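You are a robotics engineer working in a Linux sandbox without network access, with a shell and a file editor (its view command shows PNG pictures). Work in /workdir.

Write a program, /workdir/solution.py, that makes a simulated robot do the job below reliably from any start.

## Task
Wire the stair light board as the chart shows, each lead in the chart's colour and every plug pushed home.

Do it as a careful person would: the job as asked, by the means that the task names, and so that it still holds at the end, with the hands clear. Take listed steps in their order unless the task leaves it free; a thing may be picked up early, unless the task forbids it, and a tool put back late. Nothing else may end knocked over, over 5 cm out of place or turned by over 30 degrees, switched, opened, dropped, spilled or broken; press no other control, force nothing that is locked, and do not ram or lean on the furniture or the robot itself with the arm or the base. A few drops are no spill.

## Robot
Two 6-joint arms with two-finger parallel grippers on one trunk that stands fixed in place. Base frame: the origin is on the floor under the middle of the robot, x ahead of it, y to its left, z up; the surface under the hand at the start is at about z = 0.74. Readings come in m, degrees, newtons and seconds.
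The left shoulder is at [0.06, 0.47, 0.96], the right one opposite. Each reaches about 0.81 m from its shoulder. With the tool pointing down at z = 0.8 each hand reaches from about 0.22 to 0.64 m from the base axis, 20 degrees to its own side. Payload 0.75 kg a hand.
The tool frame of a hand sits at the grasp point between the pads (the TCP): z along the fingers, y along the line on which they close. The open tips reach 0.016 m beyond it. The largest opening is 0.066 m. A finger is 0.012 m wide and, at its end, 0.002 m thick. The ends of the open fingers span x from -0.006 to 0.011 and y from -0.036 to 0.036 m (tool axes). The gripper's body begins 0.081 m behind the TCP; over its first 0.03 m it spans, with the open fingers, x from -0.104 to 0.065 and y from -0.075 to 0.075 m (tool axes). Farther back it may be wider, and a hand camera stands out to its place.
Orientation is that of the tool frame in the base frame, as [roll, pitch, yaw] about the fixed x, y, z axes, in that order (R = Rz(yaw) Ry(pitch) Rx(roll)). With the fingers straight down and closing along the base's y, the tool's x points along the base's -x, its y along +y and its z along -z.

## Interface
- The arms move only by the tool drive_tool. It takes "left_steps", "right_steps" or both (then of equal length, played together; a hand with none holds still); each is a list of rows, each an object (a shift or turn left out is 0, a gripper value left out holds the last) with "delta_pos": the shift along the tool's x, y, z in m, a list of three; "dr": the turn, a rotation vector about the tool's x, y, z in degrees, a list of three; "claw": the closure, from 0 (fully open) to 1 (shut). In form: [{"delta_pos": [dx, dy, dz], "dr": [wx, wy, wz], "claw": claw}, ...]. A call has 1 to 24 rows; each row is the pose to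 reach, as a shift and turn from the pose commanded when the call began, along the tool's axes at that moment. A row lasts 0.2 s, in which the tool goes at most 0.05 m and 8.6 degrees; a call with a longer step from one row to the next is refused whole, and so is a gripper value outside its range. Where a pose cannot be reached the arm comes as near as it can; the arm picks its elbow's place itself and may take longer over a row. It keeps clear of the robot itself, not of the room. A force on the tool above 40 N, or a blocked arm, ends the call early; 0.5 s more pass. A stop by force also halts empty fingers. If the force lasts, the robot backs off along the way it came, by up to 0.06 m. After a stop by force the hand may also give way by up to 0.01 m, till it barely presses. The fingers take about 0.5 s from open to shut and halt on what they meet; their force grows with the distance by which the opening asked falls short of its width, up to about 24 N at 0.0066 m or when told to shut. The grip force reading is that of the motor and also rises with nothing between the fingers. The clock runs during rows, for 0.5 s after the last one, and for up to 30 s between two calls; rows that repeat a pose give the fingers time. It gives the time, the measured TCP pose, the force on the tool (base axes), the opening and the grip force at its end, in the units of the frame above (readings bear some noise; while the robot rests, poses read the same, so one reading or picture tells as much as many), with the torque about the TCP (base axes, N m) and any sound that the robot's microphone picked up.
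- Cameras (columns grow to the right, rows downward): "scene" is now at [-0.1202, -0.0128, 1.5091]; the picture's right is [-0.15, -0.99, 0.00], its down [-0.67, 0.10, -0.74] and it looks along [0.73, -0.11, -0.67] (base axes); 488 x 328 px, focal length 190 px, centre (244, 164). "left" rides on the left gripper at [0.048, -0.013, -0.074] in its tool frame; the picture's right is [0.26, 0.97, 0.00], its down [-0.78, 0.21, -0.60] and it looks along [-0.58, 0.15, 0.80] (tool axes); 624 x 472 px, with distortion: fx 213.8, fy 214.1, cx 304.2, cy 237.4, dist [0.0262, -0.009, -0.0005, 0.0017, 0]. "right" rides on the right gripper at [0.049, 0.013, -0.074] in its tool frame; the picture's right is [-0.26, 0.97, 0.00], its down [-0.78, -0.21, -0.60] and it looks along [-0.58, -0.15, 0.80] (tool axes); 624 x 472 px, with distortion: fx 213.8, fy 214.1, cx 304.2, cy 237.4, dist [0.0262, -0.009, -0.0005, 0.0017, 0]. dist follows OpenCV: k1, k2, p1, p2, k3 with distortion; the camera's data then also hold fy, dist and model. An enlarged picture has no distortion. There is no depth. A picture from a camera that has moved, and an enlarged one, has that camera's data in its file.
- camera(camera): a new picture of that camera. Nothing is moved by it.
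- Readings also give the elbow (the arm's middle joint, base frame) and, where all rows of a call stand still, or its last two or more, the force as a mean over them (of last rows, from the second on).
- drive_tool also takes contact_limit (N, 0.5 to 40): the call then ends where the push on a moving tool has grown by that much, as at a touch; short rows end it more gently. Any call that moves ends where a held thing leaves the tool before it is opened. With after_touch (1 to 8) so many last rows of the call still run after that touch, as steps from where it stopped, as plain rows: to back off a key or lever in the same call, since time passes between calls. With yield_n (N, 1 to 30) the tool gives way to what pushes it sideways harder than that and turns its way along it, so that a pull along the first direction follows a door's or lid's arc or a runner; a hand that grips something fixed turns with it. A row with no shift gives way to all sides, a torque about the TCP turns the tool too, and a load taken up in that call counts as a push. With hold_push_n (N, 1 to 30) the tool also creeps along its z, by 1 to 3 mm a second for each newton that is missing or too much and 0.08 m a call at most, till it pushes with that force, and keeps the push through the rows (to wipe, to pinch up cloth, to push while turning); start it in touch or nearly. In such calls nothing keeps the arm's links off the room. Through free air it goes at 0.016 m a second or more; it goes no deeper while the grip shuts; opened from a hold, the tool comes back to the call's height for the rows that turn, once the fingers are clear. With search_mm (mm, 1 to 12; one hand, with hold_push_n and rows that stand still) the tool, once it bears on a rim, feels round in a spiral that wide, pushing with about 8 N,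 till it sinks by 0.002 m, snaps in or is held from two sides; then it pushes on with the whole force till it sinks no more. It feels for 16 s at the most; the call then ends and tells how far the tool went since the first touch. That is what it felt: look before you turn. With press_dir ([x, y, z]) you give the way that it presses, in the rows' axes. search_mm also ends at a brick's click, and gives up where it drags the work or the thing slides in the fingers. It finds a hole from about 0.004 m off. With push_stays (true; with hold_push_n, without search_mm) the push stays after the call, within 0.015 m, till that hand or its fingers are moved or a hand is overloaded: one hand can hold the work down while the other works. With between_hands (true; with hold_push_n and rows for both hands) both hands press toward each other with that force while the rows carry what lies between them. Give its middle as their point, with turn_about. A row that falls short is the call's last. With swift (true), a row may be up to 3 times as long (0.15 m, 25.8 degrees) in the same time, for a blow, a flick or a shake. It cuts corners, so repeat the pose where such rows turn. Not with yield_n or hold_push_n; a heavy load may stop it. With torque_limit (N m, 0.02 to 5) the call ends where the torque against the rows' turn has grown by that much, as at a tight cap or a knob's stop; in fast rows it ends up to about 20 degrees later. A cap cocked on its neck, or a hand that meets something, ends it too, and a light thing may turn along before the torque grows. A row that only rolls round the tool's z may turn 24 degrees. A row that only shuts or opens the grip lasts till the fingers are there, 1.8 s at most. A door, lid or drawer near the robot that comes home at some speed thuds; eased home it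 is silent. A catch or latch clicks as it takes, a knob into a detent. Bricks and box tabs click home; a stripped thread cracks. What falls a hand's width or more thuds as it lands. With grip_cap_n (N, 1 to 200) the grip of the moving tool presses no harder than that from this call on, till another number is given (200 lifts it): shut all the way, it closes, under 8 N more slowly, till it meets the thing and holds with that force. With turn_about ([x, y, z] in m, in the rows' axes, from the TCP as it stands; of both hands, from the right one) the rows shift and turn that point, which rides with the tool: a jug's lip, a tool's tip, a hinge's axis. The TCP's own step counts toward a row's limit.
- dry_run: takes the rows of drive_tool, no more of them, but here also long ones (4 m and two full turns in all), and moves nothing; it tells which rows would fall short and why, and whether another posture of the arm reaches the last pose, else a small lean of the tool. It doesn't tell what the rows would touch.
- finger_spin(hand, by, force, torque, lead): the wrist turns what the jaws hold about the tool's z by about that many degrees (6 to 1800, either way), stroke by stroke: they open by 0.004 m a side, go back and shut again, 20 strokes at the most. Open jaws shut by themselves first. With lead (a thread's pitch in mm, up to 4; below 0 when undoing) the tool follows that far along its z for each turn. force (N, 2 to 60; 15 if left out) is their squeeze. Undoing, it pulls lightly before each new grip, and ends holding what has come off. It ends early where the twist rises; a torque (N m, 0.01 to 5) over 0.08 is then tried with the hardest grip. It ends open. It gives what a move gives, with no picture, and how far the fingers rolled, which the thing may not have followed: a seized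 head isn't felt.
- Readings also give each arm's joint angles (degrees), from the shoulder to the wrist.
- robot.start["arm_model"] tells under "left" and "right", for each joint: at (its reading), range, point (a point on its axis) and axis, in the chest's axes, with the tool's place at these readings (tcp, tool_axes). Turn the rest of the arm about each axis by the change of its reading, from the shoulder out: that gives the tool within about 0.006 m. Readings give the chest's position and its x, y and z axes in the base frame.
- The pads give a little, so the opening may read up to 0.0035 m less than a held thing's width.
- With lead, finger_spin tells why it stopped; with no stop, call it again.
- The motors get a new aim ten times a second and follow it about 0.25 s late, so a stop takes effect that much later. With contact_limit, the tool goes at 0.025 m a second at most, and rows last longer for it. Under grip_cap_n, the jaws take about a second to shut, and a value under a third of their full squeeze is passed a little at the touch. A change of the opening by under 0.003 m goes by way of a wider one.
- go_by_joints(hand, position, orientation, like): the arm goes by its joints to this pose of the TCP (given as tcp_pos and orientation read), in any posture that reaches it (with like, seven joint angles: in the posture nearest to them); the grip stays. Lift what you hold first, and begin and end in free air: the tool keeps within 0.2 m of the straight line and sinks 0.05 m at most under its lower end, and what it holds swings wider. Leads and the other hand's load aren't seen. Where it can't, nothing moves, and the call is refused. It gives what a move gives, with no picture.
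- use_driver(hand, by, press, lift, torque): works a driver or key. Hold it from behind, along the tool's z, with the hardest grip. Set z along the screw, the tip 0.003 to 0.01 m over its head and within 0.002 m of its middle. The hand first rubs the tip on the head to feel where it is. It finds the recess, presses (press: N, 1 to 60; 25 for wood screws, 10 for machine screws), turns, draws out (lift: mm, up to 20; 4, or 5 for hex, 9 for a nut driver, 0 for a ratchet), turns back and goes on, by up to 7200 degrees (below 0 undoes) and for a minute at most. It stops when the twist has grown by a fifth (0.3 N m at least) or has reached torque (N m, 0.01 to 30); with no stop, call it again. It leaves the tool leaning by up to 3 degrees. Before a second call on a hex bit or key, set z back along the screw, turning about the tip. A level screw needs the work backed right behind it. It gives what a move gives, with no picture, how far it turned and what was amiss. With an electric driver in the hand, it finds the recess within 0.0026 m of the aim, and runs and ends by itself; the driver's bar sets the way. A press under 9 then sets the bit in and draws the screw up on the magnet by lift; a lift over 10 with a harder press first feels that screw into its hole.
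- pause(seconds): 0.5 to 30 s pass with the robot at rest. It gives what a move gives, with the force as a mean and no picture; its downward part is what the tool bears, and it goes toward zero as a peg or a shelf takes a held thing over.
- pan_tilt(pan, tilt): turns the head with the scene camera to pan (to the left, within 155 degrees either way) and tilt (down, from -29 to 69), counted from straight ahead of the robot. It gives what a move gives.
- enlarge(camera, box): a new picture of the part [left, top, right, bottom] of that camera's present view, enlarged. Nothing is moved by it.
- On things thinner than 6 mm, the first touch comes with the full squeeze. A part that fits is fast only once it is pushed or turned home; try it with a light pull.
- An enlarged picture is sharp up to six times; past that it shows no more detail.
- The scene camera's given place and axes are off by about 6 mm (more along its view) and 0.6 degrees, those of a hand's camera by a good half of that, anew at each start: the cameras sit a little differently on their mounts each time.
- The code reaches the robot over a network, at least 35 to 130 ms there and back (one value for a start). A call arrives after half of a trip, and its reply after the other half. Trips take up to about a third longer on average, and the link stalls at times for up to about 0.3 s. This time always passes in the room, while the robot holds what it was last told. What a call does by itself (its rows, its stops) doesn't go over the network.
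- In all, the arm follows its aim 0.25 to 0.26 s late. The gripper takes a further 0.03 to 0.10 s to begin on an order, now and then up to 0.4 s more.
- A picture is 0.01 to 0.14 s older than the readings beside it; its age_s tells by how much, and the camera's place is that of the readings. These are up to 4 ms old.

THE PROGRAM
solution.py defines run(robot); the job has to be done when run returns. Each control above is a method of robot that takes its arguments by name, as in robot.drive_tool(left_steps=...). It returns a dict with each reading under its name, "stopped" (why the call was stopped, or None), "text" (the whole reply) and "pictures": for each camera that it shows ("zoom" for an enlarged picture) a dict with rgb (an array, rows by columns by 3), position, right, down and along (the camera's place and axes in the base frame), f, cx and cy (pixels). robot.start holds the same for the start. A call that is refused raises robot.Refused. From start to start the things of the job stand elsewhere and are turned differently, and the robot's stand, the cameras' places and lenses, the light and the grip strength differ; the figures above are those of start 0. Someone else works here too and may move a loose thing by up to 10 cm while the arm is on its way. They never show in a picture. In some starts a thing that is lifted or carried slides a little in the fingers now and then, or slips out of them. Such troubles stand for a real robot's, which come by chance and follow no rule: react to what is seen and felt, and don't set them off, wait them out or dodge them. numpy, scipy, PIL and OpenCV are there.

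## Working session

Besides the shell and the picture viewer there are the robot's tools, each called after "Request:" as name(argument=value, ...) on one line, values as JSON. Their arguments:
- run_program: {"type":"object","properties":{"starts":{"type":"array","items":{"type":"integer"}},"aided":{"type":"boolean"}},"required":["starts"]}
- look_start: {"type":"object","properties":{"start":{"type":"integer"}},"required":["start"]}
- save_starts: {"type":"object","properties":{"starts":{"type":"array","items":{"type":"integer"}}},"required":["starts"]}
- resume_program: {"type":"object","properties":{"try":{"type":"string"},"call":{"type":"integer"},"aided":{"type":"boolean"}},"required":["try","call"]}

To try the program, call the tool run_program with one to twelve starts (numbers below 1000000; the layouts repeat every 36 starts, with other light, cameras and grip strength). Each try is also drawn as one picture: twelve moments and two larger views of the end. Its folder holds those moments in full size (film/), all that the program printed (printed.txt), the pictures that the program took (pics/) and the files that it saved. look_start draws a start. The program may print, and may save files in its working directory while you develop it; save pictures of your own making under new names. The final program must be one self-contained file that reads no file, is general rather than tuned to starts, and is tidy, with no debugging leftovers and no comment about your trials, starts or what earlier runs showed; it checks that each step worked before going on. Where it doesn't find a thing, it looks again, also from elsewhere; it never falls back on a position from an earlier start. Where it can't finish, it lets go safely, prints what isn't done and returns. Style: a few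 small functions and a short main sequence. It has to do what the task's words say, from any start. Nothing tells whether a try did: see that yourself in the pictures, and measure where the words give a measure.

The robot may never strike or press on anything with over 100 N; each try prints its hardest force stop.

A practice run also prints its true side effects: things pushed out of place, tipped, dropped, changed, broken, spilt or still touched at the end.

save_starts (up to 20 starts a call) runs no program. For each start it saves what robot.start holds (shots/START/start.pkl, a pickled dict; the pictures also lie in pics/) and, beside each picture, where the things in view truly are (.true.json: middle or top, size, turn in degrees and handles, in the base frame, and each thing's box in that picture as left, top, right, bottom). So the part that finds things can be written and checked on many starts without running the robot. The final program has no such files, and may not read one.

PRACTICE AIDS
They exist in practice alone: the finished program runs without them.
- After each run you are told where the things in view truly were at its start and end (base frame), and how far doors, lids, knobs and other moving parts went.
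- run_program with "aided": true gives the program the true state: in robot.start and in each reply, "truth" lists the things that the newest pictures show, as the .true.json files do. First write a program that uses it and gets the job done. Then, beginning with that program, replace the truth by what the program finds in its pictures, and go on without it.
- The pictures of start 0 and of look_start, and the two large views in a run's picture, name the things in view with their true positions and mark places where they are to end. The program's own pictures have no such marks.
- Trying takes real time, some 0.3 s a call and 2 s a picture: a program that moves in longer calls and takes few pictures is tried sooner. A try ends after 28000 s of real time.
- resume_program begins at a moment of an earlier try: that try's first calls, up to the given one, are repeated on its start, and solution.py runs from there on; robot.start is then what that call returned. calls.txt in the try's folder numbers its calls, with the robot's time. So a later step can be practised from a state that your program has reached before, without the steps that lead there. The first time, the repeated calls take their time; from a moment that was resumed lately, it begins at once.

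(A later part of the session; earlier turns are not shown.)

```bash
cd /workdir && ls && wc -l src/*.py && cat build.py
```

```text
brief.sh
build.py
cal_res.pkl
dev.py
e1.py
e2.py
ed1.py
ed2.py
ed3.py
ed4.py
ed5.py
ed6.py
ed7.py
heldset.py
lint.py
mont.py
odd.sh
old
pics
prep.sh
runs
seg.py
shots
show.py
side.pkl
solution.py
src
start0
sub.py
t1.py
t10.py
t11.py
t12.py
t13.py
t14.py
t15.py
t16.py
t17.py
t18.py
t19.py
t2.py
t20.py
t21.py
t22.py
t22b.py
t23.py
t24.py
t25.py
t26.py
t27.py
t28.py
t3.py
t30.py
t31.py
t32.py
t33.py
t34.py
t35.py
t36.py
t37.py
t38.py
t39.py
t4.py
t40.py
t41.py
t42.py
t43.py
t44.py
t45.py
t46.py
t47.py
t48.py
t49.py
t5.py
t50.py
t51.py
t52.py
t53.py
t54.py
t55.py
t56.py
t57.py
t58.py
t59.py
t6.py
t60.py
t61.py
t62.py
t63.py
t64.py
t65.py
t7.py
t8.py
t9.py
tools_sheet.py
v
wall.py
  166 src/a_head.py
  295 src/b_vision.py
  251 src/c_arm.py
  258 src/d_scene.py
  247 src/e_plan.py
  397 src/f_work.py
  157 src/g_main.py
   17 src/x_drag.py
   40 src/x_flop.py
    1 src/x_lim.py
    7 src/x_side.py
   16 src/x_spin.py
    6 src/x_step.py
    7 src/x_swing.py
   72 src/z_dev.py
 1937 total
import sys,glob,base64,zlib,re
parts=[open(f).read() for f in sorted(glob.glob('src/[a-h]_*.py'))]
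args=sys.argv[1:]
if args and args[0]=='final':
    src='\n'.join(parts); src=re.sub(r'(?m)^ *(note|snap)\(.*\n','',src); src=re.sub(r'\n{4,}','\n\n\n',src)
else:
    src='\n'.join(parts)+open('src/z_dev.py').read()
    for a in args:
        if a.endswith('.pkl'): src+='\nSNAP=%r\n'%base64.b64encode(zlib.compress(open(a,'rb').read())).decode()
        else: src+=open(a).read()
compile(src,'solution.py','exec'); open('solution.py','w').write(src)
```

```bash
cd /workdir && cat src/a_head.py src/b_vision.py
```

```text
"""Wire the stair light board as its chart shows.

The hands and cameras are first calibrated on the board's sockets. Then each plug is picked up,
tipped in the fingers until it can stand upright under a slanting hand, lined up with its socket
by the hand's camera and pushed home.
"""
import copy
import itertools
from contextlib import suppress
from typing import Callable, NamedTuple

import cv2
import numpy as np
from scipy import ndimage
from scipy.optimize import least_squares
from scipy.spatial.transform import Rotation

UP = np.array([0.0, 0.0, 1.0])
HANDS, COLOURS = ('left', 'right'), ('red', 'yellow', 'blue')
TABLE_Z, BOARD_Z = 0.74, 0.776

# The board in its own frame: x to its right, y to its back, z up from the middle of its face.
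BOARD_HALF = np.array([0.18, 0.12])
DISC_RADIUS = 0.0086
SOCKETS = {name: np.array([u, v, 0]) / 1000 for name, (u, v) in {
    'downstairs 1': (-58, 92), 'upstairs 1': (58, 92),
    'downstairs 2': (-58, 44), 'upstairs 2': (58, 44),
    'downstairs COM': (-130, 22), 'upstairs COM': (130, 22),
    'fuse OUT': (-150, -45), 'lamp L': (150, -45),
    'fuse IN': (-95, -88), 'lamp N': (95, -88),
    'supply L': (-22, -88), 'supply N': (22, -88)}.items()}
SOCKET_POINTS = np.array(list(SOCKETS.values()))

# A plug: a round body with the pin at its front and the cable at its back.
RADIUS, BODY, PIN = 0.006, 0.030, 0.014
BODY_PROFILE = ((0.015, 0.0049), (0.014, 0.006), (-0.0141, 0.006), (-0.015, 0.0051))


class Trouble(Exception):
    """A step did not work."""


# ---------------------------------------------------------------- geometry

def unit(v):
    return v / np.linalg.norm(v, axis=-1, keepdims=True)


def turn(vector):
    return Rotation.from_rotvec(vector).as_matrix()


def turn_of(matrix):
    return Rotation.from_matrix(matrix).as_rotvec()


def about(axis, angle):
    c, s = np.cos(angle), np.sin(angle)
    i, j = (axis + 1) % 3, (axis + 2) % 3
    matrix = np.eye(3)
    matrix[i, i], matrix[i, j], matrix[j, i], matrix[j, j] = c, -s, s, c
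    return matrix


def frame(position, axes):
    pose = np.eye(4)
    pose[:3, :3], pose[:3, 3] = axes, position
    return pose


def nudge(six):
    return frame(six[:3], turn(six[3:]))


def apply(pose, points):
    return points @ pose[:3, :3].T + pose[:3, 3]


def shifted(pose, shift):
    return frame(pose[:3, 3] + shift, pose[:3, :3])


def level(azimuth):
    return np.array([np.cos(azimuth), np.sin(azimuth), 0.0])


def azimuth_of(vector):
    return np.arctan2(vector[1], vector[0])


def wrapped(angle):
    return (angle + np.pi) % (2 * np.pi) - np.pi


def angle_between(a, b):
    return np.arccos(np.clip(unit(a) @ unit(b), -1, 1))


def square_to(direction):
    """Two unit vectors at right angles to the direction and to each other."""
    first = unit(np.cross(direction, np.eye(3)[np.argmin(np.abs(direction))]))
    return np.array([first, np.cross(direction, first)])


inv = np.linalg.inv
norm = np.linalg.norm


# ---------------------------------------------------------------- kinematics

SHOULDER = np.array([0.06, -0.47, 0.96])
UPPER_ARM, UPPER_BEND, FOREARM, HAND_LENGTH = 0.30594, np.radians(11.31), 0.3, 0.1998
JOINT_LOW = np.radians([-170, -100, 20, -170, -100, -174])
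JOINT_HIGH = np.radians([170, 68, 170, 170, 122, 174])
TOOL_AXES = about(1, np.pi / 2)
MIRROR = {'right': np.diag([1.0, 1, 1, 1]), 'left': np.diag([1.0, -1, 1, 1])}


def forward(hand, q):
    """The tool's pose at these joint angles."""
    fore = about(2, q[0]) @ about(1, q[1] + q[2] - np.pi / 2)
    elbow = SHOULDER + UPPER_ARM * about(2, q[0]) @ about(1, q[1] + UPPER_BEND)[:, 2]
    axes = fore @ about(0, q[3]) @ about(1, q[4]) @ about(0, q[5]) @ TOOL_AXES
    pose = frame(elbow + FOREARM * fore[:, 0] + HAND_LENGTH * axes[:, 2], axes)
    return MIRROR[hand] @ pose @ MIRROR[hand]


def inverse(hand, pose):
    """The joint angles for this pose, the elbow up; beyond reach, those of the straight arm."""
    pose = MIRROR[hand] @ pose @ MIRROR[hand]
    wrist = pose[:3, 3] - HAND_LENGTH * pose[:3, 2] - SHOULDER
    span = np.clip(norm(wrist), 0.05, UPPER_ARM + FOREARM - 1e-6)
    pan, dip = np.arctan2(wrist[1], wrist[0]), np.arctan2(norm(wrist[:2]), wrist[2])
    upper = dip - np.arccos((span ** 2 + UPPER_ARM ** 2 - FOREARM ** 2) / (2 * span * UPPER_ARM))
    fore = dip + np.arccos((span ** 2 + FOREARM ** 2 - UPPER_ARM ** 2) / (2 * span * FOREARM))
    w = (about(2, pan) @ about(1, fore - np.pi / 2)).T @ pose[:3, :3] @ TOOL_AXES.T
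    roll = np.arctan2(np.copysign(1, -w[2, 0]) * w[1, 0], abs(w[2, 0]))
    w = about(0, -roll) @ w
    return np.array([pan, upper - UPPER_BEND, fore - upper + UPPER_BEND,
                     roll, np.arctan2(-w[2, 0], w[0, 0]), np.arctan2(-w[1, 2], w[1, 1])])


def leeway(q):
    """How far, in degrees, the joints are from their limits and from the straight elbow."""
    return np.degrees(min((q - JOINT_LOW).min(), (JOINT_HIGH - q).min()))


def gap_to(pose, axes, point, place, weight):
    """The shift and the turn that are missing for a point of the tool to be at a place, with these axes."""
    return np.r_[place - apply(pose, point), weight * turn_of(axes @ pose[:3, :3].T)]


def joint_step(hand, q, now, axes, point, place):
    """The small change of the joints that brings a point of the tool to a place and the tool to these axes."""
    here = forward(hand, q)
    nearby = [forward(hand, q + 1e-5 * change) for change in np.eye(6)]
    slopes = np.array([gap_to(here, pose[:3, :3], point, apply(pose, point), 0.08) for pose in nearby]) / 1e-5
    return np.linalg.solve(slopes @ slopes.T + 4e-5 * np.eye(6), slopes @ gap_to(now, axes, point, place, 0.08))


def joints_near(hand, seed, axes, point, place):
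    """Joint angles near to the seed that put a point of the tool at a place, with about these axes."""
    def misfit(q):
        return np.r_[gap_to(forward(hand, q), axes, point, place, 0.03), 0.015 * (q[3] - seed[3])]

    return least_squares(misfit, np.clip(seed, JOINT_LOW + 0.01, JOINT_HIGH - 0.01), bounds=(JOINT_LOW, JOINT_HIGH)).x

# ---------------------------------------------------------------- pictures

class View:
    """A picture without distortion and the pose of the camera that took it."""

    def __init__(self, picture, pose):
        self.rgb, self.pose = picture['rgb'], pose
        self.f, self.centre = picture['f'], np.array([picture['cx'], picture['cy']]) - 0.5

    def at(self, pose):
        """The same picture with the camera's pose put right."""
        view = copy.copy(self)
        view.pose = pose
        return view

    def project(self, points):
        local = apply(inv(self.pose), points)
        return self.f * local[..., :2] / np.maximum(local[..., 2:], 1e-4) + self.centre

    def ray(self, pixels):
        flat = (pixels - self.centre) / self.f
        return np.concatenate([flat, np.ones_like(flat[..., :1])], -1) @ self.pose[:3, :3].T

    def on_level(self, pixels, z):
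        ray = self.ray(pixels)
        return self.pose[:3, 3] + ray * (z - self.pose[2, 3]) / ray[..., 2:]

    def pixel_size(self, point):
        return apply(inv(self.pose), point)[2] / self.f

    def shows(self, pixels):
        return np.all((pixels > 1) & (pixels < np.array(self.rgb.shape[1::-1]) - 2), axis=-1)

    def sample(self, pixels, image=None):
        pixels = np.clip(pixels, -9, 9999).astype(np.float32)
        return cv2.remap(self.rgb if image is None else image, pixels, None, cv2.INTER_LINEAR)

    def flatten(self, plane, half, step):
        """The picture laid onto the x-y plane of a frame, and the place of each pixel in it."""
        x, y = np.meshgrid(np.arange(-half[0], half[0], step), np.arange(-half[1], half[1], step))
        places = np.dstack([x, y, np.zeros_like(x)])
        return self.sample(self.project(apply(plane, places))), places


def camera_pose(picture):
    axes = np.array([picture['right'], picture['down'], picture['along']]).T
    return frame(picture['position'], turn(turn_of(axes)))


def disc(diameter):
    size = max(1, int(diameter) | 1)
    return cv2.getStructuringElement(cv2.MORPH_ELLIPSE, (size, size))


def colour_mask(rgb, colour):
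    r, g, b = np.moveaxis(rgb.astype(np.float32), -1, 0)
    if colour == 'red':
        mask = (r > 1.5 * np.maximum(g, b) + 15) & (g < 1.6 * b + 20)
    elif colour == 'yellow':
        mask = (np.minimum(r, g) > 1.55 * b + 15) & (g > 0.6 * r) & (r > 0.85 * g)
    else:
        mask = (b > 1.3 * g + 6) & (b > 1.6 * r + 25)
    return mask.astype(np.uint8)


def colour_strength(rgb, colour):
    weights = {'red': (1, -0.5, -0.5), 'yellow': (0.5, 0.5, -1), 'blue': (-1, 0, 1)}[colour]
    return rgb.astype(np.float32) @ np.array(weights, np.float32)


def tends_to(rgb, colour):
    """Where this one of the leads' colours is the nearest."""
    strengths = [colour_strength(rgb, other) / np.sqrt(2 if other == 'blue' else 1.5) for other in COLOURS]
    return np.argmax(strengths, axis=0) == COLOURS.index(colour)


def cable_mask(view, colour, near):
    """What has a lead's colour, thin lines that blend with their ground included, with a margin."""
    width = 0.008 / view.pixel_size(near)
    ridges = cv2.morphologyEx(colour_strength(view.rgb, colour), cv2.MORPH_TOPHAT, disc(width)) > 30
    return cv2.dilate(colour_mask(view.rgb, colour) | (ridges & tends_to(view.rgb, colour)), disc(width))


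def find_edges(view, image, pixels, normals, reach, inside=None):
    """Where the image falls off most steeply along each normal, and how steeply."""
    steps = np.arange(-reach - 2, reach + 2.01, 0.5)
    line = pixels[:, None] + steps[None, :, None] * normals[:, None]
    profile = view.sample(line, image)
    fall = cv2.GaussianBlur(profile[:, :-2] - profile[:, 2:], (5, 1), 1.0)
    score = fall * np.exp(-0.5 * (steps[1:-1] / (reach + 1)) ** 2)
    if inside is not None:
        score = score * (view.sample(line - 2.5 * normals[:, None], inside)[:, 1:-1] > 0.5)
    best = 1 + np.argmax(score[:, 1:-1], axis=1)
    rows = np.arange(len(best))
    a, b, c = fall[rows, best - 1], fall[rows, best], fall[rows, best + 1]
    offset = steps[best + 1] + 0.5 * np.clip(0.5 * (a - c) / np.minimum(a - 2 * b + c, -1e-3), -1, 1)
    found = pixels + offset[:, None] * normals
    return found, np.where(view.shows(found) & (score[rows, best] > 0), b, 0)


# ---------------------------------------------------------------- finding the board

def dark_discs(view, plane, half, step=0.0007):
    """The middles, in the plane's frame, of dark round spots about the size of a socket."""
    flat, places = view.flatten(plane, half, step)
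    grey = flat.max(axis=2)
    white = cv2.morphologyEx(grey, cv2.MORPH_CLOSE, np.ones((int(0.03 / step),) * 2))
    dark = ((grey < 0.6 * white) & (white > 70)).astype(np.uint8)
    dark = cv2.morphologyEx(dark, cv2.MORPH_OPEN, disc(0.003 / step))
    spots = []
    for outline in cv2.findContours(dark, cv2.RETR_EXTERNAL, cv2.CHAIN_APPROX_NONE)[0]:
        area = cv2.contourArea(outline)
        if 0.55 < area * step ** 2 / (np.pi * DISC_RADIUS ** 2) < 1.6:
            middle, (short, long), _ = cv2.fitEllipse(outline)
            if short > 0.68 * long and abs(area / (np.pi / 4 * short * long) - 1) < 0.035:
                spots.append(places[0, 0] + step * np.array([*middle, 0]))
    return np.array(spots).reshape(-1, 3)


def vivid(rgb):
    return (np.ptp(rgb, axis=-1) > 0.42 * rgb.max(axis=-1)).astype(np.uint8)


def coloured_dots(view, plane, half, step=0.0007):
    """The middles, in the plane's frame, of the dots with which the chart draws its plugs."""
    flat, places = view.flatten(plane, half, step)
    depth = step * cv2.distanceTransform(vivid(flat), cv2.DIST_L2, 5)
    peaks = (depth > 0.0052) & (depth > cv2.dilate(depth, disc(0.016 / step)) - 0.001)
    count, labels, _, middles = cv2.connectedComponentsWithStats(peaks.astype(np.uint8))
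    return np.array([places[0, 0] + step * np.array([*middles[n], 0]) for n in range(1, count)
                     if depth[labels == n].max() < 0.0105]).reshape(-1, 3)


def match_sockets(spots, yaws, farthest):
    """The turn and shift of the socket pattern that fits the spots best."""
    best, most = np.eye(4), 0
    for yaw in np.radians(yaws):
        pattern = SOCKET_POINTS @ about(2, yaw).T
        shifts = (spots[:, None] - pattern).reshape(-1, 3)
        gaps = norm(spots[None, :, None] - pattern[None, None] - shifts[:, None, None], axis=-1)
        scores = np.exp(-(gaps.min(axis=2) / 0.012) ** 2).sum(axis=1) - norm(shifts, axis=1)
        scores[norm(shifts, axis=1) > farthest] = 0
        if scores.size and scores.max() > most:
            best, most = frame(shifts[scores.argmax()], about(2, yaw)), scores.max()
    return best


def sight_sockets(view, plane, find_spots, farthest, yaws=(-5, 0, 5)):
    """The pose of the socket pattern as this picture shows it, the sockets seen and their pixels; or None."""
    plane = plane @ match_sockets(find_spots(view, plane, BOARD_HALF + farthest), yaws, farthest)
    for gate in (0.018, 0.008, 0.003):
        spots = find_spots(view, plane, BOARD_HALF + 0.01, 0.0005)
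        gaps = norm(spots[:, None] - SOCKET_POINTS, axis=-1)
        near = gaps.min(axis=1) < gate
        if near.sum() < 5:
            return None
        points = SOCKET_POINTS[gaps.argmin(axis=1)[near]]
        pixels = view.project(apply(plane, spots[near]))

        def misfit(six):
            return np.r_[(view.project(apply(plane @ nudge(six), points)) - pixels).ravel(), six[3:]]

        fit = least_squares(misfit, np.zeros(6), loss='soft_l1')
        plane = plane @ nudge(fit.x)
    return (plane, points, pixels) if np.abs(fit.fun).max() < 1.5 else None


# ---------------------------------------------------------------- finding plugs

class Plug(NamedTuple):
    """The middle of a plug's body and the way that its pin points."""
    middle: np.ndarray
    way: np.ndarray

    @property
    def tip(self):
        return self.middle + (BODY / 2 + PIN) * self.way

    def moved(self, pose):
        return Plug(apply(pose, self.middle), pose[:3, :3] @ self.way)

    def changed(self, five):
        return Plug(self.middle + five[:3], unit(self.way + five[3:] @ square_to(self.way)))


def stands(plug):
    return plug.way[2] < -0.93


def silhouette(view, plug):
    """Points on the outline of a plug, from its middle, and their outward normals in the picture."""
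    side = unit(np.cross(plug.way, view.pose[:3, 3] - plug.middle))
    angles = np.linspace(0, 2 * np.pi, 60, endpoint=False)
    ring = np.outer(np.cos(angles), side) + np.outer(np.sin(angles), np.cross(plug.way, side))
    corners = np.concatenate([along * plug.way + radius * ring for along, radius in BODY_PROFILE])
    hull = cv2.convexHull(view.project(plug.middle + corners).astype(np.float32), returnPoints=False)[:, 0]
    corners = corners[np.r_[hull, hull[0]]]
    sides = np.diff(view.project(plug.middle + corners), axis=0)
    lengths = norm(sides, axis=1) * np.where(np.abs(np.diff(corners @ plug.way)) > BODY / 2, 0.4, 1)
    stations = np.interp((np.arange(100) + 0.5) / 100 * lengths.sum(), np.r_[0, np.cumsum(lengths)],
                         np.arange(len(corners)))
    index = stations.astype(int)
    points = corners[index] + (stations - index)[:, None] * np.diff(corners, axis=0)[index]
    bare = np.abs(points @ side) > np.where(points @ plug.way > 0, 0.0024, 0.0042)
    points, tangents = points[bare], sides[index[bare]]
    for sign in (-1, 1):
        sleeve = np.linspace(-0.0185 * plug.way + sign * 0.0035 * side, -0.0245 * plug.way + sign * 0.00265 * side, 8)
        points = np.r_[points, sleeve]
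        tangents = np.r_[tangents, np.gradient(view.project(plug.middle + sleeve), axis=0)]
    normals = unit(tangents)[:, ::-1] * [1, -1]
    outward = view.project(plug.middle + points) - view.project(plug.middle)
    return points, normals * np.sign(np.sum(normals * outward, axis=1))[:, None]


class Sight(NamedTuple):
    """A view of a thing: an image that falls off at its outline, where its inside may be, and that outline."""
    view: View
    image: np.ndarray
    inside: np.ndarray
    outline: Callable

    def edges(self, thing, slack):
        """A measure of how far the thing, moved a little, is from the edges near it; and how many were sought."""
        points, normals = self.outline(thing)
        if len(points) < 5:
            return lambda new: np.zeros(0), 0
        reach = slack / self.view.pixel_size(thing.middle)
        found, fall = find_edges(self.view, self.image, self.view.project(thing.middle + points), normals,
                                 max(1.5, reach), self.inside)

        def gaps(new):
            moved = new.middle + points + np.cross(np.cross(thing.way, new.way), points)
            return np.sum((self.view.project(moved) - found) * normals, axis=1)[fall > 3] / max(0.4, 0.2 * reach)

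        return gaps, len(points)


def fit_outline(sights, guess, prior, slack):
    """Fit a round thing's outline to the sights; also gives the share of it that fits in each."""
    thing = guess
    for part in (1, 0.7, 0.4, 0.2, 0.1, 0.05):
        edges = [sight.edges(thing, part * slack) for sight in sights]

        def misfit(five):
            new = thing.changed(five)
            gaps = np.concatenate([measure(new) for measure, _ in edges])
            return np.r_[np.sign(gaps) * np.sqrt(np.log1p(gaps ** 2)), prior(new), five * [30, 30, 30, 1, 1]]

        thing = thing.changed(least_squares(misfit, np.zeros(5), x_scale=[1e-3] * 3 + [0.05] * 2, max_nfev=12).x)
    return thing, [np.sum(np.abs(measure(thing)) < 2.47) / max(sought, 30) for measure, sought in edges]


def sight_of_plug(view, colour):
    def outline(plug):
        points, normals = silhouette(view, plug)
        return points - 0.45 * view.pixel_size(plug.middle) * normals @ view.pose[:3, :2].T, normals

    return Sight(view, colour_strength(view.rgb, colour), np.float32(colour_mask(view.rgb, colour)), outline)


def sight_of_held(view, colour, tool):
    """The sight of a plug in a hand at this pose, allowing for what the fingers hide and shade."""
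    def outline(plug):
        points, normals = silhouette(view, plug)
        local, eye = apply(inv(tool), plug.middle + points), apply(inv(tool), view.pose[:3, 3])
        x, y, z = np.linspace(local, local + 0.05 * unit(eye - local), 20).T
        hidden = np.any((np.abs(y) > 0.0056) & (np.abs(y) < 0.016 - 0.41 * z) & (z < 0.017)
                        & (np.abs(x - 0.0025) < 0.0113 - 0.13 * z), axis=1)
        return points[~hidden], normals[~hidden]

    image = np.minimum(colour_strength(view.rgb, colour) * 180 / (view.rgb.max(axis=2) + np.float32(30)), 90)
    return Sight(view, image, np.float32(image > 25), outline)


def fit_plug(view, colour, guess, prior):
    plug, (share,) = fit_outline([sight_of_plug(view, colour)], guess, prior, 0.004)
    return plug, share


def fit_socket(view, guess, slack=0.005):
    """The middle of the socket's dark disc near the guess, and the share of its rim that was seen."""
    ring = DISC_RADIUS * np.array([level(angle) for angle in np.linspace(0, 2 * np.pi, 60, endpoint=False)])

    def outline(socket):
        pixels = view.project(socket.middle + ring)
        normals = unit(np.roll(pixels, 1, axis=0) - np.roll(pixels, -1, axis=0))[:, ::-1] * [1, -1]
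        return ring, normals * np.sign(np.sum(normals * (pixels - pixels.mean(axis=0)), axis=1))[:, None]

    grey = view.rgb.max(axis=2).astype(np.float32)
    white = np.percentile(view.sample(view.project(guess + 2 * ring)[None], grey), 70)
    sight = Sight(view, -np.minimum(grey, white), np.float32(grey < 0.5 * white), outline)
    socket, (share,) = fit_outline([sight], Plug(guess, UP),
                                   lambda fit: [(fit.middle[2] - guess[2]) / 0.0005, *fit.way[:2] * 500], slack)
    return socket.middle, share
```

```bash
cd /workdir && cat src/c_arm.py src/d_scene.py
```

```text
# ---------------------------------------------------------------- the arms

class Rig:
    """The robot with its latest readings."""

    def __init__(self, robot):
        self.robot, self.readings = robot, dict(robot.start)
        self.lenses = dict(robot.start['pictures'])
        self.arms = {hand: Arm(self, hand) for hand in HANDS}
        self.scene_mount = np.eye(4)
        self.snapped = False

    def call(self, name, **arguments):
        try:
            reply = getattr(self.robot, name)(**arguments)
        except self.robot.Refused as refusal:
            raise Trouble(f'{name} was refused: {refusal}') from None
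        self.readings.update(reply)
        self.snapped |= 'snap' in str(reply.get('heard'))
        return reply

    def enlarge(self, camera, pose, points, margin):
        """An enlarged picture round some points, for a camera that is about at this pose."""
        lens = self.lenses[camera]
        size = np.array(lens['rgb'].shape[1::-1])
        local = apply(inv(pose), np.atleast_2d(points))
        depth = np.maximum(local[:, 2:], 0.03)
        pixels = lens['f'] * local[:, :2] / depth + [lens['cx'], lens['cy']]
        low, high = (pixels - lens['f'] * margin / depth).min(0), (pixels + lens['f'] * margin / depth).max(0)
        low, high = np.clip(low, 0, size), np.clip(high, 0, size)
        half = size / 2 * np.clip(((high - low) / size).max(), 1 / 6, 1)
        middle = np.clip((low + high) / 2, half, size - half)
        box = np.round(np.r_[middle - half, middle + half]).astype(int).tolist()
        return self.call('enlarge', camera=camera, box=box)['pictures']['zoom']

    def overview(self, points, margin):
        picture = self.enlarge('scene', camera_pose(self.lenses['scene']) @ self.scene_mount, points, margin)
        return View(picture, camera_pose(picture) @ self.scene_mount)


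class Arm:
    """One arm. Poses are true ones: the readings put right by the joint offsets and the camera's seat."""

    # How far a joint gives for each newton metre.
    GIVE = np.radians(0.21)

    def __init__(self, rig, hand):
        self.rig, self.hand = rig, hand
        self.offsets, self.mount = np.zeros(6), np.eye(4)
        self.camera = inv(self.read_pose()) @ camera_pose(rig.lenses[hand])
        self.command = self.read_joints()
        self.held, self.freshly_held = None, False

    @property
    def other(self):
        return next(arm for arm in self.rig.arms.values() if arm is not self)

    def reading(self, name):
        return self.rig.readings[f'{self.hand}_{name}']

    def read_pose(self):
        return frame(self.reading('tcp_pos'),
                     Rotation.from_euler('xyz', self.reading('orientation'), degrees=True).as_matrix())

    def read_joints(self):
        return np.radians(np.delete(self.reading('joint angles'), 2))

    def joints(self):
        return self.read_joints() + self.offsets

    def lag(self, q, rising):
        """How far the joints stay above their command, from weight and friction, as their angles rise or fall."""
        reach = norm((forward(self.hand, q)[:3, 3] - shoulder(self.hand))[:2])
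        return np.radians(np.where(rising, [-0.12, 0.45, -0.08, 0, 0, 0], [0.12, 0.1 + 3.1 * reach, 0.48, 0, 0, 0]))

    def correction(self, q, offsets):
        return forward(self.hand, q + offsets) @ inv(forward(self.hand, q))

    def pose(self):
        return self.correction(self.read_joints(), self.offsets) @ self.read_pose()

    def look(self, points, margin):
        picture = self.rig.enlarge(self.hand, self.pose() @ self.camera @ self.mount, points, margin)
        return View(picture, self.correction(self.read_joints(), self.offsets) @ camera_pose(picture) @ self.mount)

    def pose_in(self, view):
        return view.pose @ inv(self.camera @ self.mount)

    def move(self, name, command, **arguments):
        """Make a call that moves the arm to this command."""
        reply = self.rig.call(name, **arguments)
        self.command = command
        if reply['stopped'] or 'out of reach' in reply['text']:
            self.command = self.read_joints()
            raise Trouble(reply['stopped'] or f'the {self.hand} hand fell short of its aim')

    def swing(self, q):
        """Go through free air by the joints, the way being left to the robot."""
        aim = forward(self.hand, q - self.offsets)
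        self.move('go_by_joints', q - self.offsets, hand=self.hand, position=aim[:3, 3].tolist(),
                  orientation=Rotation.from_matrix(aim[:3, :3]).as_euler('xyz', degrees=True).tolist(),
                  like=np.insert(np.degrees(q - self.offsets), 2, 0).tolist())

    def drive(self, commands, pace):
        """Pass through these joint commands, by at most `pace` metres a row."""
        rows = [self.command]
        for command in commands:
            change = command - rows[-1]
            poses = [forward(self.hand, rows[-1] + part * change) for part in np.linspace(0, 1, 9)]
            steps = [inv(a) @ b for a, b in zip(poses, poses[1:])]
            count = 8 * max(max(norm(s[:3, 3]) / pace, norm(turn_of(s[:3, :3])) / 0.13) for s in steps)
            rows += list(np.linspace(rows[-1], command, int(count) + 2)[1:])
        for first in range(1, len(rows), 24):
            start = inv(forward(self.hand, self.command))
            steps = [start @ forward(self.hand, row) for row in rows[first:first + 24]]
            self.move('drive_tool', rows[first + len(steps) - 1], **{f'{self.hand}_steps': [
                {'delta_pos': s[:3, 3].tolist(), 'dr': np.degrees(turn_of(s[:3, :3])).tolist()} for s in steps]})

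    def travel(self, path, pace=0.035):
        """Pass through these joint angles, the joints' lag allowed for."""
        changes = np.diff([self.joints(), *path], axis=0)
        self.drive([q - self.offsets - self.lag(q, change > 0) for q, change in zip(path, changes)], pace)

    def steer(self, axes, point, place, touching=False):
        """One correcting step for a point of the tool; in touch, the arm is left to rise by itself."""
        change = joint_step(self.hand, self.joints(), self.pose(), axes, point, place)
        slack = self.read_joints() - self.command - self.lag(self.joints(), change > 0)
        taken_up = np.array([1, change[1] > 0 or not touching, 1, 0, 0, 0]) * (np.abs(change) > 0.0008)
        self.drive([self.command + change + slack * taken_up * (slack * change > 0)], 0.012)

    def bear(self, axes, point, place, force):
        """Step toward a place and bear straight down with this force there, or pull straight up."""
        q = self.joints()
        change = joint_step(self.hand, q, self.pose(), axes, point, place)
        heights = np.array([apply(forward(self.hand, q + 1e-5 * step), point)[2] for step in np.eye(6)])
        levers = (heights - apply(forward(self.hand, q), point)[2]) / 1e-5
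        self.drive([self.read_joints() + change - self.lag(q, change > 0) - force * levers * self.GIVE], 0.025)

    def settle(self, axes, point, place, across, upward):
        """Steer till the point is within these distances of its place."""
        for _ in range(4):
            if norm((apply(self.pose(), point) - place) / [across, across, upward]) > 1:
                self.steer(axes, point, place)

    def relax(self):
        """Take back a push."""
        q = self.read_joints()
        self.drive([q - (self.lag(q, True) + self.lag(q, False)) / 2], 0.02)

    def grip(self, width, force=200):
        self.rig.call('drive_tool', **{f'{self.hand}_steps': [{'claw': 1 - width / 0.066}]}, grip_cap_n=force)


def hand_pose(position, azimuth, lean):
    """The hand leaning so that its fingers point toward the azimuth, the camera on the underside.

    With a lean below zero they point the other way and the camera is on top.
    """
    return frame(position, about(2, azimuth) @ about(1, np.pi - lean))


def shoulder(hand):
    return apply(MIRROR[hand], SHOULDER)


def bearing(hand, point):
    return azimuth_of(point - shoulder(hand))


# Out of the way and out of the overview, with the hand's camera on the board.
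PARKED = inverse('right', hand_pose([0.3, -0.43, 1.1], 1.1, 0.85))


# ---------------------------------------------------------------- calibration

def flat_on_table(plane, view, z):
    """The level pose at this height that looks, in the picture, like the given one."""
    origin, along = view.on_level(view.project(apply(plane, np.array([[0, 0, 0], [0.1, 0, 0]]))), z)
    return frame(origin, about(2, azimuth_of(along - origin)))


def find_board(rig):
    for tilt in (50, 42, 58):
        rig.call('pan_tilt', pan=0, tilt=tilt)
        rig.lenses['scene'] = rig.call('camera', camera='scene')['pictures']['scene']
        middle = frame([0.45, 0, BOARD_Z], about(2, -np.pi / 2))
        view = rig.overview(middle[:3, 3], 0.24)
        sight = sight_sockets(view, middle, dark_discs, 0.3, range(-40, 41, 3))
        if sight and len(sight[1]) >= 9:
            return flat_on_table(sight[0], view, BOARD_Z)
    raise Trouble('the board was not found')


def survey_poses(arm, board):
    """Poses of many kinds from which the hand's camera sees the board's sockets."""
    middle = board[:3, 3]
    side = 1 if arm.hand == 'left' else -1
    for swing, lean, roll in ((0, 15, 0), (35, 35, 0), (-35, 30, -60), (0, 30, -150), (0, 10, -90),
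                              (0, 10, 80), (10, 35, 140), (0, -10, 0)):
        pose = hand_pose([0, 0, 0], bearing(arm.hand, middle) + side * np.radians(swing), np.radians(lean))
        pose = pose @ nudge([0, 0, 0, 0, 0, side * np.radians(roll)])
        sight = pose[:3, :3] @ unit(np.array([-0.2, 0, 1]))
        eye = middle + sight * 0.19 / sight[2]
        for back in np.arange(0, 0.2, 0.02):
            pose[:3, 3] = eye - pose[:3, :3] @ arm.camera[:3, 3] - back * level(bearing(arm.hand, middle))
            q = inverse(arm.hand, pose)
            if leeway(q) > 3 and abs(q[4]) > 0.3 and pose[0, 3] < middle[0] + 0.06:
                yield q
                break


def calibrate(rig, board):
    """Fit the joint offsets, the cameras' seats and the board's place to pictures of the sockets."""
    shots = []
    for arm in rig.arms.values():
        for q in (*survey_poses(arm, board), PARKED):
            with suppress(Trouble):
                arm.swing(q)
            shots.append((arm, arm.read_joints(), arm.look(apply(board, SOCKET_POINTS), 0.035)))
    shots.append((None, None, rig.overview(apply(board, SOCKET_POINTS), 0.03)))
    per_arm = [0.035] * 6 + [0.004] * 3 + [0.006] * 3
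    spread = np.array([0.03, 0.03, 0.001, 0.05] + [0.007] * 3 + [0.012] * 3 + per_arm * 2)

    def unpack(x):
        x = x * spread
        return (board @ nudge([*x[:3], 0, 0, x[3]]), nudge(x[4:10]),
                {hand: (part[:6], nudge(part[6:])) for hand, part in zip(HANDS, (x[10:22], x[22:]))})

    def views(x):
        _, scene_mount, parts = unpack(x)
        return [view.at(arm.correction(q, parts[arm.hand][0]) @ view.pose @ parts[arm.hand][1] if arm
                        else view.pose @ scene_mount) for arm, q, view in shots]

    def misfit(x):
        place = unpack(x)[0]
        return np.concatenate([0.5 * x] + [(view.project(apply(place, sight[1])) - sight[2]).ravel() * (1 if arm else 3)
                                           for (arm, *_), view, sight in zip(shots, views(x), sights) if sight])

    x = np.zeros(len(spread))
    for farthest in (0.06, 0.03):
        sights = [sight_sockets(view, unpack(x)[0], dark_discs, farthest) for view in views(x)]
        x = least_squares(misfit, x, loss='soft_l1').x
    seen_by = [arm for (arm, *_), sight in zip(shots, sights) if sight]
    if None not in seen_by or any(seen_by.count(arm) < 4 for arm in rig.arms.values()):
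        raise Trouble('too few pictures showed the sockets')
    place, rig.scene_mount, parts = unpack(x)
    for hand, arm in rig.arms.items():
        arm.offsets, arm.mount = parts[hand]
    note('calibrated', len(seen_by), len(shots), np.std(misfit(x)[len(spread):]), place[:3, 3], np.degrees(np.arctan2(place[1, 0], place[0, 0])), {h: (np.degrees(a.offsets).round(2), (1000 * a.mount[:3, 3]).round(1)) for h, a in rig.arms.items()})
    return place

# ---------------------------------------------------------------- the chart

EASY_REACH = 0.36
CHART_CORNERS = np.array([[-0.203, -0.137, 0], [0.203, -0.137, 0], [0.203, 0.157, 0], [-0.203, 0.157, 0]])


class Wire(NamedTuple):
    colour: str
    ends: tuple


def trace_wires(view, chart):
    """The coloured lines of the chart, each with the sockets that it joins."""
    step = 0.0007
    flat, places = view.flatten(chart, BOARD_HALF, step)
    columns, rows = np.round((SOCKET_POINTS - places[0, 0])[:, :2] / step).astype(int).T
    wires = []
    for colour in COLOURS:
        drawn = cv2.morphologyEx(vivid(flat) * tends_to(flat, colour), cv2.MORPH_CLOSE, disc(0.006 / step))
        lines = cv2.connectedComponents(drawn)[1][rows, columns]
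        wires += [Wire(colour, tuple(name for name, line in zip(SOCKETS, lines) if line == label))
                  for label in set(lines) - {0}]
    return wires


def urgency(board, wire):
    """Wires at the board's sides can wait; of the others, those that are hard to reach go in first."""
    middle = np.mean([SOCKETS[end] for end in wire.ends], axis=0)
    return abs(middle[0]) < 0.1, abs(apply(board, middle)[0] - EASY_REACH)


def read_chart(rig, board):
    """The wires to be laid, in their order, and the corners of the chart's sheet."""
    for behind, margin in itertools.product((0.3, 0.36, 0.24), (0.26, 0.36)):
        middle = np.array([board[0, 3] + behind, board[1, 3], 0.88])
        view = rig.overview(middle, margin)
        for yaw in np.radians([-90, -80, -100, -70, -110]):
            sight = sight_sockets(view, frame(middle, about(2, yaw) @ about(0, 1.12)), coloured_dots, 0.22)
            wires = trace_wires(view, sight[0]) if sight else []
            if len(wires) == len(SOCKETS) // 2 and all(len(wire.ends) == 2 for wire in wires):
                eye = view.pose[:3, 3]
                rays = apply(sight[0], CHART_CORNERS) - eye
                wires.sort(key=lambda wire: urgency(board, wire), reverse=True)
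                return wires, eye + rays * (TABLE_Z - eye[2]) / rays[:2, 2].mean()
    raise Trouble('the chart could not be read')


# ---------------------------------------------------------------- the table

# What stands on the board: middle, half size and height, with room to spare over the rockers.
SWITCHES = [((x, 0.071), (0.026, 0.023), 0.006) for x in (-0.13, 0.13)]
ROCKERS = [((x, 0.071), (0.009, 0.015), 0.018) for x in (-0.13, 0.13)]
FUSE, LAMP = ((-0.142, -0.09), (0.023, 0.011), 0.012), ((0.146, -0.088), (0.019, 0.019), 0.018)
STAND_EDGE, STAND_Z = 0.19, 0.835
CELL, MAP_CORNER, MAP_CELLS = 0.002, np.array([-0.1, -0.9]), np.array([600, 900])


def box_corners(middle, half, height):
    return np.array(list(itertools.product(*[(m - h, m + h) for m, h in zip(middle, half)], (0, height))))


def cells(points):
    return np.clip(np.round((points[..., :2] - MAP_CORNER) / CELL).astype(np.int32), 0, MAP_CELLS - 1)


def height_map(solids):
    """The heights over the table of solids, each given by its points, a margin and its top."""
    heights = np.full(MAP_CELLS, TABLE_Z, np.float32)
    for points, margin, top in sorted(solids, key=lambda solid: solid[2]):
        hull = cv2.convexHull(np.ascontiguousarray(cells(np.array(points))[:, ::-1]))
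        cv2.fillConvexPoly(heights, hull, float(top))
        cv2.polylines(heights, [hull], True, float(top), max(1, round(2 * margin / CELL)))
    return heights


def height_at(heights, points):
    return heights[tuple(np.moveaxis(cells(points), -1, 0))]


def cable_map(points):
    """The heights of cables, given by points on them, with their loops filled in."""
    heights = np.full(MAP_CELLS, TABLE_Z, np.float32)
    np.maximum.at(heights, tuple(cells(points).T), points[:, 2])
    return cv2.morphologyEx(cv2.dilate(heights, disc(0.01 / CELL)), cv2.MORPH_CLOSE, disc(0.04 / CELL))


class Obstacles(NamedTuple):
    """Height maps: of what the hand must not touch, of what it had better keep away from, and of the cables."""
    hard: np.ndarray
    soft: np.ndarray
    cables: np.ndarray


class Scene:
    """What is known of the table: the board, the chart, the plugs in their sockets and the loose ones."""

    def __init__(self, board, wires, chart):
        self.board, self.face, self.wires, self.chart = board, None, wires, chart
        self.standing, self.home, self.loose = set(), set(), []
        self.cables = cable_map(np.zeros((0, 3)))
        self.strangers, self.trying, self.setbacks, self.layings = {}, (None, None), [], 0

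    def without(self, plugs):
        """The scene as it will be when these loose plugs are gone."""
        scene = copy.copy(self)
        scene.loose = [(colour, plug) for colour, plug in self.loose if not any(plug is gone for gone in plugs)]
        return scene

    def socket(self, name):
        return apply(self.board, SOCKETS[name])

    def seated(self, name):
        return Plug(self.socket(name) + BODY / 2 * UP, -UP)

    def anchor(self, wire):
        """The end of a wire that is already plugged in, if there is one."""
        return next((end for end in wire.ends if end in self.home), None)

    def lying(self, colour):
        return [plug for its_colour, plug in self.loose if its_colour == colour]

    def floor(self, point):
        """The height of what a plug would lie on at this point."""
        local = apply(inv(self.board), point)[:2]
        return max((self.board[2, 3] + height for middle, half, height in (((0, 0), BOARD_HALF, 0), *SWITCHES)
                    if np.all(np.abs(local - middle) < half)), default=TABLE_Z)

    def near_edge(self):
        """How near to the robot a plug may be laid: clear of the stand, and hardly before the board's front."""
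        return max(STAND_EDGE + 0.07, self.board[0, 3] - BOARD_HALF[1] - 0.04)

    def obstacles(self, taken, also=()):
        """What is in the way of a hand that takes this plug; the sockets named besides count as filled."""
        face = self.board[2, 3]
        hard = [(apply(self.board, box_corners((0, 0), BOARD_HALF, 0)), 0.001, face),
                (box_corners((STAND_EDGE - 0.2, 0), (0.2, 1), 0), 0.005, STAND_Z + 0.012 * stands(taken))]
        hard += [(apply(self.board, box_corners(*part)), 0.001, face + part[2])
                 for part in (*SWITCHES, *ROCKERS, FUSE, LAMP)]
        hard += [(edge, 0.025, edge[0][2] + 0.06) for edge in np.linspace(self.chart[:2], self.chart[:1:-1], 8)]
        filled = {name for name in (*self.standing, *also) if norm(self.seated(name).middle - taken.middle) > 0.011}
        hard += [([self.socket(name)] * 2, RADIUS + 0.002, face + 0.045) for name in filled]
        soft = [(points, margin + 0.01, top + 0.008 * (top > face)) for points, margin, top in hard]
        soft += [([self.socket(name)] * 2, 0.018, face + 0.085) for name in filled]
        for wire in self.wires:
            ends = [self.socket(end) for end in wire.ends if end in filled]
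            if len(ends) == 1 and not stands(taken):
                soft += [([ends[0], ends[0] + part * (taken.middle - ends[0])], 0.008, face + height)
                         for part, height in ((0.35, 0.085), (0.5, 0.06), (0.65, 0.035))]
        others = [plug for _, plug in self.loose if norm(plug.middle - taken.middle) > 0.011]
        lying = [([plug.middle - 0.018 * plug.way, plug.middle + 0.012 * plug.way], RADIUS, plug.middle[2] + RADIUS)
                 for plug in others]
        return Obstacles(height_map(hard + lying), height_map(soft + lying), self.cables)

    def lookalikes(self):
        """Coloured things that are no loose plugs, each by the points round it."""
        return ([self.chart] + [apply(self.board, box_corners(*part)) for part in (FUSE, LAMP)]
                + [self.socket(name) + box_corners((0, 0), (0.007, 0.007), 0.034) for name in self.standing])


def loose_plugs(view, scene, colour):
    """The plugs of a colour that lie in this picture: the thick parts of what has that colour."""
    mask = colour_mask(cv2.resize(view.rgb, None, fx=2, fy=2, interpolation=cv2.INTER_LINEAR), colour)
    for points in scene.lookalikes():
        if apply(inv(view.pose), points)[:, 2].min() > 0.02:
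            cv2.fillConvexPoly(mask, cv2.convexHull(np.round(2 * view.project(points)).astype(np.int32)), 0)
    mask = cv2.morphologyEx(mask, cv2.MORPH_CLOSE, disc(3))
    pixels = np.argwhere(mask)[:, ::-1]
    sizes = apply(inv(view.pose), view.on_level(pixels / 2 - 0.25, (TABLE_Z + BOARD_Z) / 2))[:, 2] / view.f / 2
    thick = np.zeros_like(mask)
    thick[mask > 0] = cv2.distanceTransform(mask, cv2.DIST_L2, 5)[mask > 0] * sizes > 0.0042
    count, labels = cv2.connectedComponents(thick)
    plugs = []
    for label in range(1, count):
        pixels = np.argwhere(labels == label)[:, ::-1] / 2 - 0.25
        floor = scene.floor(view.on_level(pixels.mean(axis=0), scene.board[2, 3] + RADIUS))
        points = view.on_level(pixels, floor + RADIUS)
        middle = points.mean(axis=0)
        way = np.linalg.eigh((points - middle).T @ (points - middle))[1][:, 2]
        ends = view.project(middle + np.array([-1, 1])[:, None, None] * np.linspace(0.019, 0.03, 12)[:, None] * way)
        if 0.012 < np.ptp(points @ way) < 0.04 and view.shows(ends).all():
            behind, before = view.sample(2 * ends + 0.5, mask).mean(axis=1)
            plugs.append(Plug(middle, way if behind >= before else -way))
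    return plugs


def add_loose(view, scene):
    for colour in COLOURS:
        scene.loose += [(colour, plug) for plug in loose_plugs(view, scene, colour)
                        if all(norm(known.middle - plug.middle) > 0.011 for known in scene.lying(colour))]


def face_picture(view, board, margin=0.0, step=0.001):
    """The board's face, or what lies at its place, as if seen from straight above."""
    return cv2.GaussianBlur(view.flatten(board, BOARD_HALF + margin, step)[0].max(axis=2), (0, 0), 0.0015 / step)


def follow_board(view, scene):
    """The board's pose, from where the picture shows its face."""
    board = scene.board
    for margin, yaws in ((0.12, range(-24, 25, 3)), (0.008, np.arange(-2, 2.1, 0.25))):
        matches = []
        for yaw in np.radians(yaws):
            turned = board @ nudge([0, 0, 0, 0, 0, yaw])
            scores = cv2.matchTemplate(face_picture(view, turned, margin), scene.face, cv2.TM_CCOEFF_NORMED)
            _, score, _, (column, row) = cv2.minMaxLoc(scores)
            matches.append((score, turned @ nudge([column / 1000 - margin, row / 1000 - margin, 0, 0, 0, 0])))
        score, board = max(matches, key=lambda match: match[0])
    moved = norm(apply(board, SOCKET_POINTS) - apply(scene.board, SOCKET_POINTS), axis=1).max()
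    note('board', round(score, 2), mm(moved), 'MOVED' * bool(score > 0.4 and moved > 0.003))
    return board if score > 0.4 and moved > 0.003 else scene.board


def look_round(rig, scene):
    """The room over the board as the head and the two parked hands see it."""
    corners = apply(scene.board, box_corners((0, 0), (0.25, 0.19), 0.14))
    return [rig.overview(corners, 0), *(arm.look(corners, 0) for arm in rig.arms.values())]


def find_cables(views, board):
    """Map the cables that arch over the board: they rise from it where all the views have the same colour."""
    points = apply(board, np.stack(np.mgrid[-0.25:0.25:0.003, -0.19:0.19:0.003, 0.024:0.14:0.003], -1))
    pixels = [view.project(points).reshape(len(points), -1, 2) for view in views]
    found = []
    for colour in COLOURS:
        filled = np.all([view.sample(at, cable_mask(view, colour, board[:3, 3])) for view, at in zip(views, pixels)], 0)
        parts = ndimage.label(filled.reshape(points.shape[:3]), np.ones((3, 3, 3)))[0]
        found.append(points[np.isin(parts, np.setdiff1d(parts[..., 0], 0))])
    return cable_map(np.concatenate(found))


def check_sockets(views, scene):
    """Note the sockets in which most of the views show a plug, and those over which they show the bare board."""
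    for colour, ends in scene.wires:
        for end in ends:
            body = scene.socket(end) + np.outer(np.linspace(0.008, 0.028, 12), UP)
            seen = np.concatenate([view.sample(view.project(body)[None]) for view in views])
            if np.median(colour_mask(seen, colour).mean(axis=1)) > 0.8:
                scene.standing.add(end)
            elif np.median(((seen.max(axis=2) > 90) > vivid(seen)).mean(axis=1)) > 0.5:
                scene.standing.discard(end)
    scene.home &= scene.standing


def survey(rig, scene):
    """Look the table over: has the board moved, do the plugs still stand, and where do loose ones lie?"""
    views = [rig.overview(box_corners((0.5, y), (0.27, 0.27), 0) + TABLE_Z * UP, 0.01)
             for y in scene.board[1, 3] + np.array([0, 0.44, -0.44])]
    if scene.face is None:
        scene.face = face_picture(views[0], scene.board)
    scene.board = follow_board(views[0], scene)
    around = look_round(rig, scene)
    check_sockets(around, scene)
    if all(len(scene.standing.intersection(wire.ends)) != 1 for wire in scene.wires):
        scene.cables = find_cables(around, scene.board)
    scene.loose = []
    for view in views:
        add_loose(view, scene)
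```

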